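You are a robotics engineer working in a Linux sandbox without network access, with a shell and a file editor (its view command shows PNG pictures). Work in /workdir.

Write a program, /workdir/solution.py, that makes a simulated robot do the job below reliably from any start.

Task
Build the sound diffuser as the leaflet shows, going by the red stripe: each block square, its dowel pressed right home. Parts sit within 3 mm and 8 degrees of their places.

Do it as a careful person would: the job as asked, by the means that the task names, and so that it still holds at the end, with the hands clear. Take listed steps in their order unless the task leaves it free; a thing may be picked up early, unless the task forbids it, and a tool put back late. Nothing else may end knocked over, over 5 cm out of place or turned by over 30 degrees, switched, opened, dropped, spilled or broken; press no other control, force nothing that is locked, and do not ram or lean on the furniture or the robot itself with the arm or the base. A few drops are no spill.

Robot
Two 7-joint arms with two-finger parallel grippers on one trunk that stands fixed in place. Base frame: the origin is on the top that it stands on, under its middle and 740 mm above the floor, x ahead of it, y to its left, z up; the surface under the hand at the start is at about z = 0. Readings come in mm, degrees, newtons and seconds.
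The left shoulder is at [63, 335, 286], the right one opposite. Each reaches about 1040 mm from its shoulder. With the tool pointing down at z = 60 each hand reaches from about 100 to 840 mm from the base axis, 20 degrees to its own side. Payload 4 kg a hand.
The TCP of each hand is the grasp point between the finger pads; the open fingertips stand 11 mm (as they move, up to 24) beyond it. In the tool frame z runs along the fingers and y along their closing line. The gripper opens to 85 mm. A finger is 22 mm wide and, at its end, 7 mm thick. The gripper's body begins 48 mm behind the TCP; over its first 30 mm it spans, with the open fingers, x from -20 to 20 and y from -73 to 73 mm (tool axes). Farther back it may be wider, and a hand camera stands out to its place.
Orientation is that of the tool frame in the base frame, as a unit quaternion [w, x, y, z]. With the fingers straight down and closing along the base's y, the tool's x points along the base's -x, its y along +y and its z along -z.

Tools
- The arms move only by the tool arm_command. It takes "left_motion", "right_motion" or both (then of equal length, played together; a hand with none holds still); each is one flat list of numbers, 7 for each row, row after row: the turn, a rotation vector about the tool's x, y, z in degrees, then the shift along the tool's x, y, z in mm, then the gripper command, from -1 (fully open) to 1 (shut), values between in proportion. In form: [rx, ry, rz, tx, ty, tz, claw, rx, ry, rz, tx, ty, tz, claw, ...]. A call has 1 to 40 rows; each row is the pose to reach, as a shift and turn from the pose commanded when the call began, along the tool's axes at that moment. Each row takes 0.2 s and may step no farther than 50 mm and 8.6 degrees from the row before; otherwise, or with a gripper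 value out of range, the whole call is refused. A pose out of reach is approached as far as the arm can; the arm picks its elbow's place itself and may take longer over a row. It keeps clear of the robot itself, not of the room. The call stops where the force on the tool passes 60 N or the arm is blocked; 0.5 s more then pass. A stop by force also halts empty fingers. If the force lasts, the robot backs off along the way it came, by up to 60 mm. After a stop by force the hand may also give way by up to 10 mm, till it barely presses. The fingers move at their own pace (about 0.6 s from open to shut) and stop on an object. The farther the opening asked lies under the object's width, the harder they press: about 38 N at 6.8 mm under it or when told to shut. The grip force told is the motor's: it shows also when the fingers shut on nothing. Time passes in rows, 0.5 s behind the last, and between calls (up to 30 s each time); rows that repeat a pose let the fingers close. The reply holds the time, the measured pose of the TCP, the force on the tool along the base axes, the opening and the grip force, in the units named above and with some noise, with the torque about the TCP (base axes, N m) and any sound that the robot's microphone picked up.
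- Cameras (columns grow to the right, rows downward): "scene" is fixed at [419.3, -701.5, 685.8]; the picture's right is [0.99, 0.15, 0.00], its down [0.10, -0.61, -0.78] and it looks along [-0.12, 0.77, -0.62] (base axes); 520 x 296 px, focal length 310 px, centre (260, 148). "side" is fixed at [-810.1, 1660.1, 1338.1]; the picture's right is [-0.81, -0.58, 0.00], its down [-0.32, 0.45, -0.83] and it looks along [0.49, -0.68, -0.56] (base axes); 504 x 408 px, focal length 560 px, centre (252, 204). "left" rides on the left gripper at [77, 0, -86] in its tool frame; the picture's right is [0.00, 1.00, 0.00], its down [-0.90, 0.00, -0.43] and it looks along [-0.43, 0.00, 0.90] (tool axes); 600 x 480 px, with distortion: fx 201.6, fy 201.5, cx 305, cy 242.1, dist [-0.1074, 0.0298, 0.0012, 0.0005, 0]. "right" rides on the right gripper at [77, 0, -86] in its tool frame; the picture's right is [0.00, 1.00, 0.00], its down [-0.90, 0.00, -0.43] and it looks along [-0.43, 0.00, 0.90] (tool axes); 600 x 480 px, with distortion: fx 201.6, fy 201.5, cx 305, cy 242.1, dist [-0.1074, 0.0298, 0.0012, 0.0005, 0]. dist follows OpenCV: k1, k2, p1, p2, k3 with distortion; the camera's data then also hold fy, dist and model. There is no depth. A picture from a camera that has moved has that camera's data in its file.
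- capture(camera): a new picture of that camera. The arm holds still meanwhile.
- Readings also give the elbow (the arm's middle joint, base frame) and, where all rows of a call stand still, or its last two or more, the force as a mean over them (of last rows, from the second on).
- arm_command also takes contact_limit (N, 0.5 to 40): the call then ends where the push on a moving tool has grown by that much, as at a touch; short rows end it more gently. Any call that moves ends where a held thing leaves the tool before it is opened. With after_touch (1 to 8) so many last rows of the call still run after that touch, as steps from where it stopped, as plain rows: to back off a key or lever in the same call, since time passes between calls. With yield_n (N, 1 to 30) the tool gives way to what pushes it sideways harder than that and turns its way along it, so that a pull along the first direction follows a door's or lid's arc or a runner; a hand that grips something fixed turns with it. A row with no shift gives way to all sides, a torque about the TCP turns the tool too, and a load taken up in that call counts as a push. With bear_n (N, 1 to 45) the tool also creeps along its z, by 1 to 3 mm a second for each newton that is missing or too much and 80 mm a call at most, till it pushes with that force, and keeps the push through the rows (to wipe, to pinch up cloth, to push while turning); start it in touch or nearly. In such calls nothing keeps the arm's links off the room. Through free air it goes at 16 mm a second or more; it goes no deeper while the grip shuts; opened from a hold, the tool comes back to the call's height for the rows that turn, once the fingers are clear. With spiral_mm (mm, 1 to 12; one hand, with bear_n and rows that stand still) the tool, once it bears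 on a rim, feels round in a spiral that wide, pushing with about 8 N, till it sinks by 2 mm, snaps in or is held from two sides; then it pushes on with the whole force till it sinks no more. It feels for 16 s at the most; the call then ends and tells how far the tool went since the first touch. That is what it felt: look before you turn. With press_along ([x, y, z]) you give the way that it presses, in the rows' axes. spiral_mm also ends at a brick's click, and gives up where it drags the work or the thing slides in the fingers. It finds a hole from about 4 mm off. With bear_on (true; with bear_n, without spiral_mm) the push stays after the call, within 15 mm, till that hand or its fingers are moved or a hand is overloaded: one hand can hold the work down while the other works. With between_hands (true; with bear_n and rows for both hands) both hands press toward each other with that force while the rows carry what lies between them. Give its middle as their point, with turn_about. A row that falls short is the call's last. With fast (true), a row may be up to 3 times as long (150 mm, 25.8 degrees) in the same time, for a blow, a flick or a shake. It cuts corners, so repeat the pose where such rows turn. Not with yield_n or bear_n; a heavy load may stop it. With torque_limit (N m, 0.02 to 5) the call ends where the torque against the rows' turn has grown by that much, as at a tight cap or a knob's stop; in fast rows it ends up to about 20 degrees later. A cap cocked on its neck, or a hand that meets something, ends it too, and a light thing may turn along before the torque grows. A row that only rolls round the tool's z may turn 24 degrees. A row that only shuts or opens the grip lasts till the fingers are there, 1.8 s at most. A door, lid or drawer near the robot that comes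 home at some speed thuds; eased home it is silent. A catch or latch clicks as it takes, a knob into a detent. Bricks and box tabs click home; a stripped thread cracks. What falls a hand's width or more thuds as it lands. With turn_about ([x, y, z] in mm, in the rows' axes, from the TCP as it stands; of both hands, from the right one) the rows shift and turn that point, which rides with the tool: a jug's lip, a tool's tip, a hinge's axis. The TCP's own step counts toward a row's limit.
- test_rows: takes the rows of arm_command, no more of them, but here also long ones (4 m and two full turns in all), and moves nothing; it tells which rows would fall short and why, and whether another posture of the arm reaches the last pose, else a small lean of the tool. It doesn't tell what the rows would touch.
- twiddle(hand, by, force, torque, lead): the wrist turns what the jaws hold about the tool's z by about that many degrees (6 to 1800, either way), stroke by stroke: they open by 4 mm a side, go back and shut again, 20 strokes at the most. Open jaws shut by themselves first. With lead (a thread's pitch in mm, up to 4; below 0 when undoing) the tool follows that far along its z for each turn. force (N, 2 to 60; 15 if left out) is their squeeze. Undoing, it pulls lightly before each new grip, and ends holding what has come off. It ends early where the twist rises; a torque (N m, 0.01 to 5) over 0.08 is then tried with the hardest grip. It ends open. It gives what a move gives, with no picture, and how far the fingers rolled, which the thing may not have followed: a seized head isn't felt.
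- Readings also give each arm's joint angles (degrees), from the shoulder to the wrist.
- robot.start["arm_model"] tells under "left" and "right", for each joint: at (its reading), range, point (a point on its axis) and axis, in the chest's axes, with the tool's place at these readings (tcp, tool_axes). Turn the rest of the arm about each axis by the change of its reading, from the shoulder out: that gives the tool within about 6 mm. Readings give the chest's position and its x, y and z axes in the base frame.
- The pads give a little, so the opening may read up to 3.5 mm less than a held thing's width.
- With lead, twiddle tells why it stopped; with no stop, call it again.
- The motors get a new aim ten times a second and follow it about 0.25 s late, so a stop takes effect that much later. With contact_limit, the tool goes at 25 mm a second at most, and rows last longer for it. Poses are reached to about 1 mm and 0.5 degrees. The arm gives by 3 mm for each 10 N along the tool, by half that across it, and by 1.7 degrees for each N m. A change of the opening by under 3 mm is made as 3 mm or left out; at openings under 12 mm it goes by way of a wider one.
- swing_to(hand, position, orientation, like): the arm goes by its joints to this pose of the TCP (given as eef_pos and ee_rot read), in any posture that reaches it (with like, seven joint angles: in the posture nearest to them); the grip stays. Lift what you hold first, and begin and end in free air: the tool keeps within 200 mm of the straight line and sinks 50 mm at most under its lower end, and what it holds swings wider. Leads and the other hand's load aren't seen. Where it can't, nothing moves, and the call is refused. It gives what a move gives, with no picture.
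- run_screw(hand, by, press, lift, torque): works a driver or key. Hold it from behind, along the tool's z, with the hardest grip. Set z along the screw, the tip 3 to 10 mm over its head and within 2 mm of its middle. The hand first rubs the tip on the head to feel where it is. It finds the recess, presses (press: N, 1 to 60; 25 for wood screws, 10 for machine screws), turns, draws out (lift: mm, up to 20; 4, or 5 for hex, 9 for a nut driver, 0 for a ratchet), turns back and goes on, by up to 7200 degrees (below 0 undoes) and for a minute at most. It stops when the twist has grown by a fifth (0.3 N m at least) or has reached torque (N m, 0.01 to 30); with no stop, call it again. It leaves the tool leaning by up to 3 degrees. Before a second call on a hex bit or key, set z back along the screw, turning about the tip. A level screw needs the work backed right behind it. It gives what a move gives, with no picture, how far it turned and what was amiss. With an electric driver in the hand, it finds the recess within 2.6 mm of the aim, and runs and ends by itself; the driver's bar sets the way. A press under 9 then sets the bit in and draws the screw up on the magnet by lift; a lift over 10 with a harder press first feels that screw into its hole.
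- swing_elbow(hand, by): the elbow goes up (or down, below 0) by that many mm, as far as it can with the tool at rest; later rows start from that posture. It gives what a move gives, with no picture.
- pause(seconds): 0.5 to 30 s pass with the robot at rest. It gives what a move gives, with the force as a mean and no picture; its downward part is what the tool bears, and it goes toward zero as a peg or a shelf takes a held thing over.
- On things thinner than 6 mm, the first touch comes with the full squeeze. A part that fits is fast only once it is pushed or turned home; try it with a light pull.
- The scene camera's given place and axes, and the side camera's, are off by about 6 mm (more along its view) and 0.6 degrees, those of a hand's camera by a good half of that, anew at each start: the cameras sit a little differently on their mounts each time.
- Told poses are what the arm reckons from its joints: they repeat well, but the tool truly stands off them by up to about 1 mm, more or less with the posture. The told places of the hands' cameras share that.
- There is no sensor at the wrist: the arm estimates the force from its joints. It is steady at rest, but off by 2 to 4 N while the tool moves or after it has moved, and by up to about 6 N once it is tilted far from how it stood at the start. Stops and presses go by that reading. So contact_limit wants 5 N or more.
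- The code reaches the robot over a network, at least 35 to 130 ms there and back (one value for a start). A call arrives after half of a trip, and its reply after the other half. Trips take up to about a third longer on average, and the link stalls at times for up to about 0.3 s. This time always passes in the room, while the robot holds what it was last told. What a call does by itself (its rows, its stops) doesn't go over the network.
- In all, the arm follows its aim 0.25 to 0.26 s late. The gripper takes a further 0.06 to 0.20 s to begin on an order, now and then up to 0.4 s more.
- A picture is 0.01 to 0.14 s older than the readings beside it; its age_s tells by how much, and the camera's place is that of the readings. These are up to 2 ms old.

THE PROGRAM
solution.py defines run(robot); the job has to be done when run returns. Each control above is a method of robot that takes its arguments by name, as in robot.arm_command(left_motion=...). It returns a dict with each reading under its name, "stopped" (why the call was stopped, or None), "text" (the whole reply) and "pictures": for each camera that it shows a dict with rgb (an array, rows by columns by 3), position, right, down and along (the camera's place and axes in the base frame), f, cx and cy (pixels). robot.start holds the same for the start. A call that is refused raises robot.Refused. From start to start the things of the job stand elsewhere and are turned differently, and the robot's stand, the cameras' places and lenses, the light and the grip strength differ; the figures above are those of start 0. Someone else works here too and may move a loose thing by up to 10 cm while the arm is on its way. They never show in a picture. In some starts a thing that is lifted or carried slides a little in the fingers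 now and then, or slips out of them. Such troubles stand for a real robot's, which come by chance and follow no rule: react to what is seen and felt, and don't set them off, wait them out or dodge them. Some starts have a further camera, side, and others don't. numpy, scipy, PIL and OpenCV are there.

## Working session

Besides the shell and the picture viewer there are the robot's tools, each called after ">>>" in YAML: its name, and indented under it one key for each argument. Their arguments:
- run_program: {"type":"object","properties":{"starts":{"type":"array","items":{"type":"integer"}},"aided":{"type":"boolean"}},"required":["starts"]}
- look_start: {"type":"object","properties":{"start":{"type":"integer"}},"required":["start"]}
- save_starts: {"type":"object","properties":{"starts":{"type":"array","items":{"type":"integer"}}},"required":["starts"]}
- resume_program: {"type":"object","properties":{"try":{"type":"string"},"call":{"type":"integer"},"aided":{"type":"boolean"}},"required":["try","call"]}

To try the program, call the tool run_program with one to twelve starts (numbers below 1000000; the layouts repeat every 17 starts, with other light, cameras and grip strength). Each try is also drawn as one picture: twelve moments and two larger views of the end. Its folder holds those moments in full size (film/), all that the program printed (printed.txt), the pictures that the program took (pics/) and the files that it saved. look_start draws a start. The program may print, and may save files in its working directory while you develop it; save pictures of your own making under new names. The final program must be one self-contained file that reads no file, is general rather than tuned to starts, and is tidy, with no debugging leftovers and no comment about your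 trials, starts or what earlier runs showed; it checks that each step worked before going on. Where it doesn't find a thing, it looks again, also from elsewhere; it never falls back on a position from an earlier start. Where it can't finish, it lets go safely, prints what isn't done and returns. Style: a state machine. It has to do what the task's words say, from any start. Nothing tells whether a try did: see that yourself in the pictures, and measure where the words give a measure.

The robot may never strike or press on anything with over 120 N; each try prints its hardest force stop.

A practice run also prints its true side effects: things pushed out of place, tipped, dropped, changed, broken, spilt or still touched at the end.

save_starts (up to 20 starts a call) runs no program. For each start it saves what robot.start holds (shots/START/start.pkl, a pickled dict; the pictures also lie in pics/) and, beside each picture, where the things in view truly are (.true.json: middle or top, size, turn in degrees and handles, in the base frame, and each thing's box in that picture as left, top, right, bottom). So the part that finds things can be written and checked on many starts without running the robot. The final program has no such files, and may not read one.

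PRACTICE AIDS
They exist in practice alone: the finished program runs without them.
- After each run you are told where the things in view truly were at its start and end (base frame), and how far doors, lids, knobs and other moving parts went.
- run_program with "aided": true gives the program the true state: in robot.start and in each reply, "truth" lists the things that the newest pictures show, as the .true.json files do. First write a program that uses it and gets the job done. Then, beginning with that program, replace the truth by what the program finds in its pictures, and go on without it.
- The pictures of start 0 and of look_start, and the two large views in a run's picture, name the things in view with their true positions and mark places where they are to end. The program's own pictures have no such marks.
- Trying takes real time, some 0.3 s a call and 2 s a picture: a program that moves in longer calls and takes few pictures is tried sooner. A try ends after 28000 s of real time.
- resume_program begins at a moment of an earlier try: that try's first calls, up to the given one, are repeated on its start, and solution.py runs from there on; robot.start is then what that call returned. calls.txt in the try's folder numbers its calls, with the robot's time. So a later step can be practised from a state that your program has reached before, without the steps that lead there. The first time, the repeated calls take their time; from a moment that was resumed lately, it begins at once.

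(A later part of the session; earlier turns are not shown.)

```bash
cd /workdir && ls && wc -l src/*.py && ls runs | tail -15 2>/dev/null
```

```text
collect_tail.py
data.py
dev.py
dev_tail.py
e1.py
ed.py
layouts.pkl
lib.py
lib0.py
lib1.py
m1.py
m2.py
m3.py
m4.py
mk.sh
mlib.py
mont.py
pa.txt
pb.txt
pics
probe_base.py
probe_head.py
runs
samples.pkl
shots
solution.py
src
start0
summ.py
t.py
t1.py
t9.py
t9b.py
t_bias.py
t_cal.py
t_col.py
t_dow.py
t_gerr.py
t_grip.py
t_ground.py
t_gset.py
t_job.py
t_plan.py
t_ref.py
t_route.py
t_seat.py
t_surv.py
t_sw.py
t_tables.py
t_v.py
t_v2.py
t_v3.py
t_vis.py
tables.pkl
tables2.pkl
tr.sh
v
    57 src/a_head.py
   141 src/b_geometry.py
   132 src/c_arm.py
   307 src/d_view.py
   387 src/e_things.py
   171 src/f_table.py
   130 src/g_space.py
   156 src/h_motion.py
   320 src/i_plan.py
   375 src/j_builder.py
  2176 total
012_start7
012_start8
012_start9
013_start12
013_start15
013_start16
013_start20
013_start23
013_start25
013_start26
013_start28
013_start29
013_start32
013_start33
013_start36
```

```bash
cd /workdir && cat src/a_head.py src/j_builder.py
```

```text
"""Builds the sound diffuser: ten dowelled blocks go into a drilled backing, shortest first.

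The hand cameras find the backing, the leaflet and every block in whatever way it lies. A planner
picks a hand and a grip with which the block can be both lifted and set upright into its hole; a
block that allows no such grip is first laid down elsewhere. `Builder` is the state machine.

Units are mm, degrees and newtons. A pose is a 4 x 4 matrix in the base frame unless it says
otherwise, and most helpers take whole stacks of them.
"""
import itertools
from contextlib import suppress
from dataclasses import dataclass, field, replace
from enum import Enum, auto
from functools import partial

import cv2
import numpy as np
from scipy import ndimage
from scipy.optimize import least_squares
from scipy.sparse.csgraph import dijkstra
from scipy.spatial.transform import Rotation

# ---------------------------------------------------------------------------------- the kit

HEIGHT = {"short": 30.0, "medium": 60.0, "long": 90.0, "tall": 120.0}  # in the leaflet's order
WIDTH = 40.0
EDGE_RADIUS = 1.1
DOWEL_LENGTH = 13.0
DOWEL_RADIUS = 4.0

# The leaflet's view from above, with the red stripe below the last row.
LEAFLET_PLAN = ((None, "long", "tall", "short"),
                ("medium", "short", "medium", "long"),
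                ("short", "tall", "long", None))
PLAN = {(column, 2 - row): kind for row, kinds in enumerate(LEAFLET_PLAN)
        for column, kind in enumerate(kinds) if kind}

# The backing's frame lies in the middle of its top face, with the stripe toward -y.
PITCH = 42.0
HOLES = {cell: np.array([(cell[0] - 1.5) * PITCH, (cell[1] - 1) * PITCH, 0.0]) for cell in PLAN}
BACKING_HALF = np.array([104.0, 87.0, 10.0])
STRIPE_Y, STRIPE_HALF = -77.0, (50.0, 6.0)
BOARD_TOP = 20.0  # of the backing and of the racks

# The leaflet's frame lies on the table under the middle of its lower edge, with y to its back.
LEAFLET_HALF_WIDTH, LEAFLET_SLOPE, LEAFLET_LEAN, LEAFLET_DEPTH = 210.0, 306.0, 30.0, 196.0
UNSEEN_HEIGHT = 270.0  # until the table has been seen, the leaflet's top may be anywhere


class Hindered(Exception):
    """A step could not be done as planned."""


class NoWay(Hindered):
    """No clear way was found, so nothing has moved."""


# ---------------------------------------------------------------------------------- the job

LOOKOUT_HEIGHT = 320.0
# Where each hand looks from (x, y, z, yaw; counted outward): usually, and if something is missing.
LOOKOUTS = (((260, 140, 320, 0), (380, 290, 330, 160), (200, 540, 320, 140), REST),
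            ((230, 40, 310, 20), (430, 60, 340, 100), (500, 430, 330, 130), (260, 620, 310, 100)))
SEEK_FORCE, PUSH_FORCE = 10.0, 23.0  # with the block in the fingers
PRESS_FORCE = 35.0  # with the fingers on its top
ENTERED = DOWEL_LENGTH - 4.5  # a block that is less high above its seat has its dowel in the hole
MOST_SETBACKS, MOST_JOBS = 25, 45


class State(Enum):
    SURVEY = auto()
    CHOOSE = auto()
    APPROACH = auto()
    GRIP = auto()
    TUG = auto()
    CARRY = auto()
    LAY_DOWN = auto()
    ALIGN = auto()
    INSERT = auto()
    CHECK = auto()
    PRESS = auto()
    RECOVER = auto()
    INSPECT = auto()
    FINISH = auto()
    DONE = auto()


class Builder:
    """Each state is a method that does one step, checks it and names the next state."""

    def __init__(self, robot):
        self.link = Link(robot)
        self.arms = [Arm(self.link, "left"), Arm(self.link, "right")]
        self.table = Table()
        self.planner = Planner(self.table, self.arms)
        self.rng = np.random.default_rng(0)
        self.arm = self.arms[0]  # the one at work
        self.job = self.placing = self.block = None
        self.felt_home = False
        self.misses = self.setbacks = self.jobs_begun = 0

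    def build(self):
        state = State.SURVEY
        while state is not State.DONE:
            try:
                state = getattr(self, state.name.lower())()
            except (Hindered, np.linalg.LinAlgError) as reason:
                print(f"{state.name.lower()}: {reason}")
                self.setbacks += 1
                state = State.RECOVER if self.setbacks < MOST_SETBACKS else State.FINISH

    # ------------------------------------------------------------------------------ states

    def survey(self):
        """Finds everything anew, and looks again from elsewhere while something is missing."""
        for attempt in range(3):
            views = [view for arm in self.arms for view in self.look_around(arm, attempt)]
            if not self.table.find_fixtures(views):
                continue
            for arm in self.arms:
                if not arm.mount.calibrated:
                    views += self.look_at_backing(arm, 185, 3)
                    self.table.calibrate(arm, views)
            self.table.find_loose(views, self.arms, self.rng)
            missing = self.table.missing(self.arm.held)
            if not any(missing.values()) or (attempt and not missing.get(self.table.due)):
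                break
        if self.table.backing is None:
            raise Hindered("the backing or the leaflet is not to be seen")
        return State.CARRY if self.arm.held else State.CHOOSE

    def choose(self):
        kind = self.table.due
        if kind is None:
            return State.INSPECT
        self.jobs_begun += 1
        if self.jobs_begun > MOST_JOBS:
            return State.FINISH
        for self.block in self.table.loose_of(kind):
            if self.table.cell_under(self.block):
                return State.PRESS
        self.job = self.planner.next_seating(kind) or self.planner.next_shifting(kind)
        if self.job is None:
            self.setbacks += MOST_SETBACKS // 3
            raise Hindered(f"no {kind} block is to be had")
        self.arm, self.block, self.misses = self.job.arm, self.job.block, 0
        return State.APPROACH

    def approach(self):
        """Brings the open hand near the block, looks closely and plans the grip anew."""
        arm, block = self.arm, self.block
        for _ in range(3):
            self.clear_way(arm)
            self.travel(arm, self.job.joints, self.job.opening, block.pose @ self.job.grip)
            view = self.look(arm)
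            self.table.confirm(view, arm)
            self.table.look_closely(block, view, self.rng)
            self.job = self.planner.job(arm, block, self.job.grips, self.job.goals)
            if self.job is None:
                break
            if arm.is_at(self.job.joints, 25):
                return State.GRIP
        return State.CHOOSE

    def grip(self):
        arm, block, job = self.arm, self.block, self.job
        tool = block.pose @ job.grip
        arm.set_opening(job.opening)
        if arm.feel(tool @ shift(z=10 - STAND_OFF), tool):
            arm.set_opening(0)
        if not arm.holds(job.grips.width):
            self.planner.setbacks.append(tool)
            arm.set_opening(job.opening)
            raise Hindered(f"the {block.kind} block was not caught")
        if job.grips.width < WIDTH:
            return State.TUG
        self.table.loose.remove(block)
        arm.take(block)
        self.withdraw(arm)
        self.measure_grip(self.look(arm))
        return State.CARRY

    def tug(self):
        """Draws a block along the table by its dowel."""
        arm, block, job = self.arm, self.block, self.job
        start = arm.pose
        arm.feel(shift(z=1) @ job.placing.goal @ job.grip)
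        block.pose = arm.pose @ inverse(start) @ block.pose
        return self.leave_lying(job.grips.width)

    def carry(self):
        """Takes the block above its hole or, if it cannot be seated as it is held, a bare place."""
        arm, block, planner = self.arm, self.block, self.planner
        choices = [partial(planner.resting_places, block, slant) for slant in (0, 20, 40)]
        if self.job.placing.cell and self.misses < 5:
            choices[:0] = [partial(planner.seats, block, cells)
                           for cells in ([self.job.placing.cell], self.table.open_cells(block.kind))]
        elif not self.job.placing.cell and not self.misses:
            choices.insert(0, lambda: self.job.goals)
        self.placing = next(filter(None, (planner.placing(arm, goals()) for goals in choices)), None)
        if self.placing is None:
            self.put_down_here()
            raise Hindered(f"there was no way to take the {block.kind} block anywhere")
        self.clear_way(arm)
        self.travel(arm, self.placing.joints, aim=self.placing.goal @ arm.grip)
        return State.ALIGN if self.placing.cell else State.LAY_DOWN

    def lay_down(self):
        arm, block = self.arm, self.block
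        view = self.look(arm)
        self.measure_grip(view)
        self.table.confirm(view, arm)
        arm.feel(shift(z=25) @ self.placing.goal @ arm.grip)
        arm.feel(shift(z=-20) @ self.placing.goal @ arm.grip, speed=15)
        arm.check_load()
        block.pose = arm.pose @ inverse(arm.grip)
        if block.pose[2, 3] > self.placing.goal[2, 3] + 8:
            self.planner.setbacks.append(self.placing.goal @ arm.grip)
            raise Hindered("something is in the way where the block was to lie")
        self.table.loose.append(block)
        return self.leave_lying(WIDTH)

    def align(self):
        """Measures block and backing in one picture, and again from just above the neighbours."""
        arm, cell = self.arm, self.placing.cell
        for last in (False, True):
            view = self.look(arm)
            self.measure_grip(view)
            self.table.confirm(view, arm)
            self.table.track_backing(view, arm)
            placing = self.planner.placing(arm, self.planner.seats(self.block, [cell]))
            if placing is None or length(to_vector(inverse(placing.goal) @ self.placing.goal)) > 30:
                self.misses += 1
                self.withdraw(arm)
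                return State.CARRY
            self.placing = placing
            stops = np.array([shift(z=self.rise()), shift(z=3) @ self.table.way_down(cell)[0]])
            if not last and not arm.feel(*stops @ placing.goal @ arm.grip):
                raise Hindered("the block met something above the backing")
        return State.INSERT

    def insert(self):
        """Lowers the block past its neighbours, feels for the hole and pushes the dowel in."""
        arm, cell = self.arm, self.placing.cell
        scatter = shift(*min(self.misses, 2) * self.rng.normal(0, (0.4, 0.4, 0)))
        self.link.heard_snap = self.felt_home = False
        if arm.feel(*scatter @ self.table.way_down(cell) @ self.placing.goal @ arm.grip):
            arm.bear_down(SEEK_FORCE, 1.6)
            note("rise", self.rise())
            if self.rise() > ENTERED:
                arm.bear_down(PUSH_FORCE, 0.8, spiral_mm=4)
                note("rise", self.rise())
            if self.rise() < ENTERED:
                arm.push_home(PUSH_FORCE)
                note("rise", self.rise())
        arm.check_load()
        if not self.link.heard_snap and self.rise() > ENTERED:
            self.misses += 1
            self.withdraw(arm)
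            return State.ALIGN if self.misses < 5 else State.CARRY
        self.block.pose = shift(z=max(self.rise(), 0)) @ self.placing.goal
        self.table.loose.append(self.block)
        self.release(WIDTH)
        return State.CHECK

    def check(self):
        """Looks whether a block that was pushed home sits as it should, or else where it is."""
        arm, block, table = self.arm, self.block, self.table
        cell = table.cell_under(block)
        view = self.look(arm)
        table.confirm(view, arm)
        table.track_backing(view, arm)
        if (self.link.heard_snap or self.felt_home) and table.shows_seated(block, cell, view):
            table.loose.remove(block)
            table.filled.append(cell)
        else:
            block.views = []
            table.look_closely(block, view, self.rng)
        return State.CHOOSE

    def press(self):
        """Presses with shut fingers on a block that stands in its hole."""
        block = self.block
        top = shift(*place_of(block.pose @ shift(z=block.half[2])))
        sides = np.array([0, -1, 1])
        tools = (top @ turn("z", np.arange(0, 360, 30))[:, None] @ turn("y", 20 * sides) @ DOWN
                 @ shift(FINGER_HALF_WIDTH * sides, 0, -fingertip(0))).reshape(-1, 4, 4)
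        ways = shift(z=np.array([35, 0])) @ tools[:, None]
        found = {arm: self.planner.reach(arm, ways, 8 * lean_cost(tools), hand_shape(0), [block])
                 for arm in self.arms}
        arm = self.arm = min(found, key=lambda arm: found[arm][0])
        _, way, joints = found[arm]
        if joints is None:
            raise Hindered(f"no hand gets at the top of the {block.kind} block")
        self.clear_way(arm)
        self.travel(arm, joints, 0, tools[way])
        arm.feel(shift(z=6) @ tools[way])
        self.link.heard_snap = False
        arm.push_home(PRESS_FORCE)
        proud = fingers(0).at(arm.pose).corners()[..., 2].min() - BOARD_TOP - HEIGHT[block.kind]
        note("proud", proud)
        self.felt_home = proud < 0.5 + 0.5 * block.times_pressed
        block.times_pressed += 1
        self.withdraw(arm)
        arm.set_opening(WIDTH + APPROACH_PLAY[0])
        return State.CHECK

    def recover(self):
        """Gets the hand into free air after a setback."""
        arm = self.arm
        self.misses += 1
        if arm.held and not arm.holds(WIDTH):
            arm.held = None
        if self.planner.space(arm).hand_gaps(arm.pose, arm.shape) < SWING_GAP:
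            self.withdraw(arm)
        return State.SURVEY

    def inspect(self):
        """Looks at the finished work once more."""
        arm = self.arm
        for view in self.look_at_backing(arm, 260, 1):
            self.table.confirm(view, arm)
        return State.FINISH

    def finish(self):
        with suppress(Hindered):
            if self.arm.held:
                self.misses = MOST_SETBACKS
                self.carry()
                self.lay_down()
        with suppress(Hindered):
            if self.arm.held:
                self.put_down_here()
        for arm in self.arms:
            with suppress(Hindered):
                self.travel(arm, arm.rest)
        left = [f"{PLAN[cell]} block in column {cell[0] + 1}, row {cell[1] + 1} from the stripe"
                for cell in PLAN if cell not in self.table.filled]
        print("Not done: " + "; ".join(left) if left else "All ten blocks are home.")
        return State.DONE

    # ------------------------------------------------------------------------------ moving

    def travel(self, arm, joints, opening=None, aim=None):
        """Swings to a posture by a clear way. If there is none, the aim is avoided from then on."""
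        shape = arm.shape if opening is None else arm.shape + hand_shape(opening)
        space = self.planner.space(arm, other_at_rest=False)
        routes = (space.route(arm.joints, joints, shape, self.rng) for _ in range(3))
        if not (arm.is_at(joints)
                or any(all(map(arm.swing, route)) for route in itertools.takewhile(len, routes))):
            self.planner.setbacks += [] if aim is None else [aim]
            raise NoWay(f"there is no clear way for the {arm.side} arm")
        if opening is not None:
            arm.set_opening(opening)

    def clear_way(self, arm):
        other = self.planner.other(arm)
        self.travel(other, other.rest)

    def withdraw(self, arm):
        free = arm.feel(self.planner.way_out(arm), force=15)
        arm.check_load()
        if not free:
            raise Hindered(f"the {arm.side} hand met something as it drew back")

    def release(self, width):
        self.arm.ease_off()
        self.arm.set_opening(width + RELEASE_PLAY)
        self.arm.held = None
        self.withdraw(self.arm)

    def leave_lying(self, width):
        block = self.block
        block.times_shifted += 1
        block.views = []
        self.release(width)
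        view = self.look(self.arm)
        self.table.confirm(view, self.arm)
        self.table.look_closely(block, view, self.rng)
        return State.CHOOSE

    def put_down_here(self):
        arm = self.arm
        while arm.pose[2, 3] > 0 and arm.feel(shift(z=-100) @ arm.pose):
            arm.check_load()
        self.release(WIDTH)

    def rise(self):
        """How high the held block is above its goal."""
        return (self.arm.pose @ inverse(self.arm.grip))[2, 3] - self.placing.goal[2, 3]

    # ------------------------------------------------------------------------------ looking

    def look(self, arm):
        other = self.planner.other(arm)
        return arm.look(other.boxes(other.joints) + MAST)

    def look_from(self, arm, poses):
        """The view from the handiest of the poses, in a list that is empty if none can be reached."""
        joints = self.planner.reach(arm, poses[:, None], np.zeros(len(poses)), arm.shape)[2]
        if joints is not None:
            with suppress(NoWay):
                self.clear_way(arm)
                self.travel(arm, joints, None if arm.held else FULL_OPENING)
                return [self.look(arm)]
        return []

    def look_around(self, arm, attempt):
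        if self.table.backing is None:
            for each in self.arms:
                if each.pose[2, 3] < LOOKOUT_HEIGHT - 15:
                    each.glide(shift(z=LOOKOUT_HEIGHT - each.pose[2, 3]) @ each.pose, speed=150)
        lookouts = LOOKOUTS[attempt % 2] + (attempt > 1) * self.rng.normal(0, (40, 40, 0, 20), (4, 4))
        return [view for place in lookouts for view in self.look_from(arm, arm.own_side(*place)[None])]

    def look_at_backing(self, arm, height, count):
        x, y, _ = place_of(self.table.backing)
        views = []
        for yaw, lean in ((100, -15), (50, 12), (5, 0))[-count:]:
            yaws = yaw + self.rng.uniform(-10, 10) + np.array([0, 15])
            poses = arm.own_side(x - 10, arm.outward * y, height, yaws) @ turn("y", lean)
            views += self.look_from(arm, poses)
        return views

    def measure_grip(self, view):
        arm = self.arm
        arm.check_load()
        arm.grip = find_grip(view, arm.held.kind, arm.grip)


def run(robot):
    Builder(robot).build()
```

```bash
cd /workdir && cat src/g_space.py src/h_motion.py
```

```text
# ---------------------------------------------------------------------------------- clear ways

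TIGHT_GAP, EASY_GAP, SWING_GAP = 1.5, 7.0, 18.0
BEYOND_TABLE = Boxes.spanning((-400, -200, -900, 900, 0, 1500), (-400, 1200, 850, 900, 0, 1500),
                              (-400, 1200, -900, -850, 0, 1500))


def gap_cost(gaps, easy=EASY_GAP):
    return np.where(gaps > TIGHT_GAP, 3.5 * np.maximum(1 - gaps / easy, 0), np.inf)


def swing_time(start, end):
    return np.abs(end - start).max(-1) / 20


class Space:
    """One arm among all that it has to keep clear of. A shape is the boxes that ride with the tool."""

    def __init__(self, kinematics, boxes, ground):
        self.kinematics, self.ground = kinematics, ground
        self.near_links = boxes + MAST + BEYOND_TABLE
        self.near_hand = self.near_links + kinematics.column

    def hand_gaps(self, tools, shape):
        batches = np.array_split(tools.reshape(-1, 4, 4), tools.size // 4000 + 1)
        gaps = [self.batch_gaps(batch, shape) for batch in batches]
        return np.concatenate(gaps).reshape(tools.shape[:-2])

    def least_gaps(self, ways, shape):
        """The narrowest gap along each way; a way is given up as soon as it proves too tight."""
        gaps = np.full(len(ways), np.inf)
        for tools in np.swapaxes(ways, 0, 1)[::-1]:
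            clear = gaps > TIGHT_GAP
            gaps[clear] = np.minimum(gaps[clear], self.hand_gaps(tools[clear], shape))
        return gaps

    def batch_gaps(self, tools, shape):
        poses = (tools[:, None] @ shape.poses).reshape(-1, 4, 4)
        halves = np.resize(shape.halves, (len(poses), 3))
        points = apply(poses, LATTICE * halves[:, None])
        gaps = np.minimum((points[..., 2] - self.ground[map_cells(points)]).min(1), SWING_GAP + 5)
        thing, part = np.nonzero(self.near_hand.distances(place_of(poses)) < length(halves) + gaps)
        things = self.near_hand[thing]
        np.minimum.at(gaps, part, box_gaps(poses[part], halves[part], things.poses, things.halves))
        return gaps.reshape(-1, len(shape.poses)).min(1)

    def link_gaps(self, tools, balls, shape):
        around = self.near_links.distances(balls.reshape(-1, 3)).min(0).reshape(balls.shape[:2])
        upper_arm = apply(inverse(tools), balls[:, :UPPER_ARM_BALLS])
        own = shape.distances(upper_arm.reshape(-1, 3)).min(0).reshape(upper_arm.shape[:2])
        return np.c_[around, own, balls[..., 2] - BOARD_TOP].min(1) - LINK_RADIUS

    def gaps(self, joints, shape):
        tools, balls = self.kinematics.body(joints)
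        return np.minimum(self.hand_gaps(tools, shape), self.link_gaps(tools, balls, shape))

    def strains(self, joints, ways, shape):
        """The strain at each pose of straight ways that are followed from the given postures."""
        strains = []
        for goals in np.swapaxes(ways, 0, 1):
            joints = self.kinematics.follow(joints, goals)
            tools, balls = self.kinematics.body(joints)
            missed = np.where(length(place_of(tools) - place_of(goals)) < 1, 0, np.inf)
            strains.append(self.kinematics.strain(joints) + missed
                           + gap_cost(self.link_gaps(tools, balls, shape), SWING_GAP))
        return np.transpose(strains)

    def postures(self, ways, costs, shape):
        """All postures from which the ways can be followed: the way's index, the joints, the cost."""
        joints = self.kinematics.rough_postures(ways[:, 0])
        way, posture = np.nonzero(np.isfinite(self.kinematics.strain(joints) + costs[:, None]))
        if not len(way):
            return way, np.zeros((0, 7)), np.zeros(0)
        joints = self.kinematics.follow(joints[way, posture], ways[way, 0])
        costs = costs[way] + self.strains(joints, ways[way], shape).max(1)
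        return tuple(part[np.isfinite(costs)] for part in (way, joints, costs))

    def can_swing(self, start, end, shape):
        """Whether the joints can go straight there; only close to the ends may it be tight."""
        rough = place_of(self.kinematics.chain(np.linspace(start, end, 9))[0])
        if (any(alike(start, a, 5) and alike(end, b, 5) for a, b in self.kinematics.refused)
                or length(rough - np.linspace(rough[0], rough[-1], 9)).max() > 170
                or rough[:, 2].min() < rough[[0, -1], 2].min() - 35):
            return False
        count = int(max(length(np.diff(rough, axis=0)).sum() / 15, 5 * swing_time(start, end))) + 3
        joints = np.linspace(start, end, count)
        gaps = self.gaps(joints, shape)
        parts = apply(self.kinematics.chain(joints)[0], place_of(shape.poses))
        needed = [max(gaps[i] - 2, min(gaps[i], TIGHT_GAP) - 0.2)
                  + 0.2 * np.maximum(length(parts - parts[i]).max(1) - 60, 0) for i in (0, -1)]
        return bool((gaps >= np.minimum(np.minimum(*needed), SWING_GAP)).all())

    def waypoints(self, start, end, shape, scattered, rng):
        """Postures in free air: above the direct way, drawn back from its ends, and scattered."""
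        kinematics = self.kinematics
        direct = np.linspace(start, end, 5)
        tools = kinematics.chain(direct)[0]
        seeds = [direct] * 3 + [direct[[0, -1]]] * 2
        goals = ([shift(z=rise) @ tools for rise in (60, 130, 220)]
                 + [tools[[0, -1]] @ shift(z=-back) for back in (60, 140)])
        joints = kinematics.follow(np.concatenate(seeds), np.concatenate(goals), 5)
        joints = np.r_[joints, rng.choice(joints, scattered) + rng.normal(0, 20, (scattered, 7))]
        tools = kinematics.chain(joints)[0]
        return joints[(kinematics.room(joints) > 0) & (self.gaps(joints, shape) >= SWING_GAP)
                      & (tools[:, 2, 3] < 520) & (tools[:, 2, 2] < 0.1)]

    def route(self, start, end, shape, rng):
        """The postures to swing through, the last being the end; none if there is no clear way."""
        for scattered in (0, 30) + 8 * (80,):
            nodes = np.r_[[start, end], self.waypoints(start, end, shape, scattered, rng)]
            places = place_of(self.kinematics.chain(nodes)[0])
            costs = 1 + swing_time(nodes[:, None], nodes) + length(places[:, None] - places) / 200
            proven = set()
            while True:
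                after = dijkstra(costs, indices=1, return_predecessors=True)[1]
                if after[0] < 0:
                    break
                stops = [0]
                while stops[-1] != 1:
                    stops.append(after[stops[-1]])
                for a, b in zip(stops, stops[1:]):
                    if (a, b) not in proven and not self.can_swing(nodes[a], nodes[b], shape):
                        costs[a, b] = costs[b, a] = np.inf
                        break
                    proven.add((a, b))
                else:
                    return nodes[stops[1:]]
        return []


# ---------------------------------------------------------------------------------- moving

ROW_SECONDS = 0.2
TOUCH_FORCE = 8.0
GIVE = 0.35  # mm that the hand yields for each newton
REST = (280, 520, 330, 70)  # where an idle hand waits: x, y, z and yaw, counted outward


class Link:
    """The connection to the robot, with its newest readings."""

    def __init__(self, robot):
        self.robot, self.readings = robot, robot.start
        self.heard_snap = False  # a dowel snaps as it goes home

    def call(self, control, **arguments):
        try:
            reply = getattr(self.robot, control)(**arguments)
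        except self.robot.Refused as refusal:
            raise NoWay(f"{control} was refused: {refusal}") from refusal
        self.heard_snap |= "snap" in str(reply.get("heard"))
        if "left_eef_pos" in reply:
            self.readings = reply
        return reply


class Arm:
    def __init__(self, link, side):
        self.link, self.side, self.outward = link, side, 1 if side == "left" else -1
        start = link.readings
        chest = frame(start["chest position"], start["chest axes"])
        self.kinematics = Kinematics(start["arm_model"][side], chest)
        self.mount = Mount()
        self.claw = -1.0
        self.idle_force = self.reading("wrist_force")
        self.held = None  # the block between the fingers
        self.grip = None  # the tool's pose in that block's frame
        self.rest = self.kinematics.easiest_posture(self.own_side(*REST))

    def own_side(self, x, y, z, yaw):
        """A pose with the tool pointing down; y and yaw count outward."""
        return shift(x, self.outward * y, z) @ turn("z", self.outward * yaw) @ DOWN

    def reading(self, name):
        return np.array(self.link.readings[f"{self.side}_{name}"], float)

    @property
    def joints(self):
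        return self.reading("joint angles")

    @property
    def opening(self):
        return float(np.clip(self.reading("opening"), 0, FULL_OPENING))

    @property
    def pose(self):
        axes = Rotation.from_quat(np.roll(self.reading("ee_rot"), -1)).as_matrix().T
        return frame(self.reading("eef_pos"), axes)

    @property
    def load(self):
        return Block(self.held.kind, inverse(self.grip)).boxes if self.held else Boxes()

    @property
    def shape(self):
        return hand_shape(self.opening) + self.load

    def is_at(self, joints, near=5.0):
        """Whether the arm has about this posture, with the tool within so many mm of its place."""
        off = to_vector(inverse(self.pose) @ self.kinematics.chain(joints[None])[0][0])
        return length(off[:3]) < near and length(off[3:]) < near / 2 and alike(self.joints, joints, 25)

    def holds(self, width):
        return self.claw == 1 and width - 5 < self.opening < width + 3

    def take(self, block):
        """Notes a block as held, in the one of its frames whose y is the fingers' closing line."""
        grips = QUARTER_TURNS @ inverse(block.pose) @ self.pose
        grip = grips[grips[:, 1, 1].argmax()]
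        lean = np.degrees(np.arctan2(-grip[0, 2], -grip[2, 2]))
        self.held, self.grip = block, shift(grip[0, 3], 0, grip[2, 3]) @ turn("y", lean) @ DOWN

    def check_load(self):
        if self.held and not self.holds(WIDTH):
            kind, self.held = self.held.kind, None
            raise Hindered(f"the {kind} block has slipped out of the fingers")

    def boxes(self, joints):
        """The whole arm in a posture."""
        tool, balls = self.kinematics.body(joints[None])
        links = Boxes(shift(*balls[0].T), np.full(balls[0].shape, 0.9 * LINK_RADIUS))
        return self.shape.at(tool[0]) + links + self.kinematics.column

    def play(self, rows, **options):
        motion = [float(n) for row in rows for n in (*np.roll(to_vector(row), 3), self.claw)]
        return self.link.call("arm_command", **{f"{self.side}_motion": motion}, **options)

    def glide(self, *goals, speed, **options):
        """Goes straight from pose to pose, at about so many mm a second."""
        stops = inverse(self.pose) @ np.array([self.pose, *goals])
        step = max(speed * ROW_SECONDS, length(np.diff(place_of(stops), axis=0)).sum() / 24)
        rows = [row for leg in zip(stops, stops[1:]) for row in line_between(*leg, step)]
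        return self.play([*rows, stops[-1]], **options)

    def feel(self, *goals, speed=25.0, force=TOUCH_FORCE):
        """Goes through the poses unless it touches something; tells whether it got there."""
        return not self.glide(*goals, speed=speed, contact_limit=force)["stopped"]

    def bear_down(self, force, seconds, aside=(0, 0), **options):
        """Pushes straight down for a while, first going aside by so much in x and y."""
        shares = np.minimum(np.arange(1, round(seconds / ROW_SECONDS) + 1) / 3, 1)
        self.play(shift(*np.outer(aside @ self.pose[:2, :3], shares)), bear_n=force,
                  press_along=(-self.pose[2, :3]).tolist(), **options)

    def push_home(self, force):
        """Pushes until a dowel snaps, taking back what the hand strays sideways under the load."""
        start = self.pose
        for _ in range(3):
            if not self.link.heard_snap:
                self.bear_down(force, 2.4, np.clip((start - self.pose)[:2, 3], -4, 4))

    def ease_off(self):
        """Takes back a push by as much as the arm has given under it."""
        excess = self.reading("wrist_force")[2] - self.idle_force[2]
        if excess > 5:
            self.glide(shift(z=GIVE * excess) @ self.pose, speed=25)

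    def set_opening(self, opening):
        claw = 1 - 2 * opening / FULL_OPENING
        if claw != self.claw:
            self.claw = claw
            self.play(3 * [np.eye(4)])

    def swing(self, joints):
        """Goes to a posture by the joints; tells whether the robot took the order."""
        goal = self.kinematics.chain(joints[None])[0][0]
        quaternion = np.roll(Rotation.from_matrix(goal[:3, :3]).as_quat(), 1)
        try:
            reply = self.link.call("swing_to", hand=self.side, position=place_of(goal).tolist(),
                                   orientation=quaternion.tolist(), like=joints.tolist())
        except NoWay:
            self.kinematics.refused.append((self.joints, joints))
            note("refused", self.joints, joints)
            return False
        self.check_load()
        if length(place_of(self.pose) - place_of(goal)) > 8:
            raise Hindered(f"the {self.side} arm fell short: {reply['stopped']}")
        return True

    def look(self, screens):
        self.link.call("pause", seconds=0.5)
        self.idle_force = self.reading("wrist_force")
        picture = self.link.call("capture", camera=self.side)["pictures"][self.side]
        return View(picture, self.mount, fingers(self.opening) + PALM, screens + self.kinematics.column)
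```

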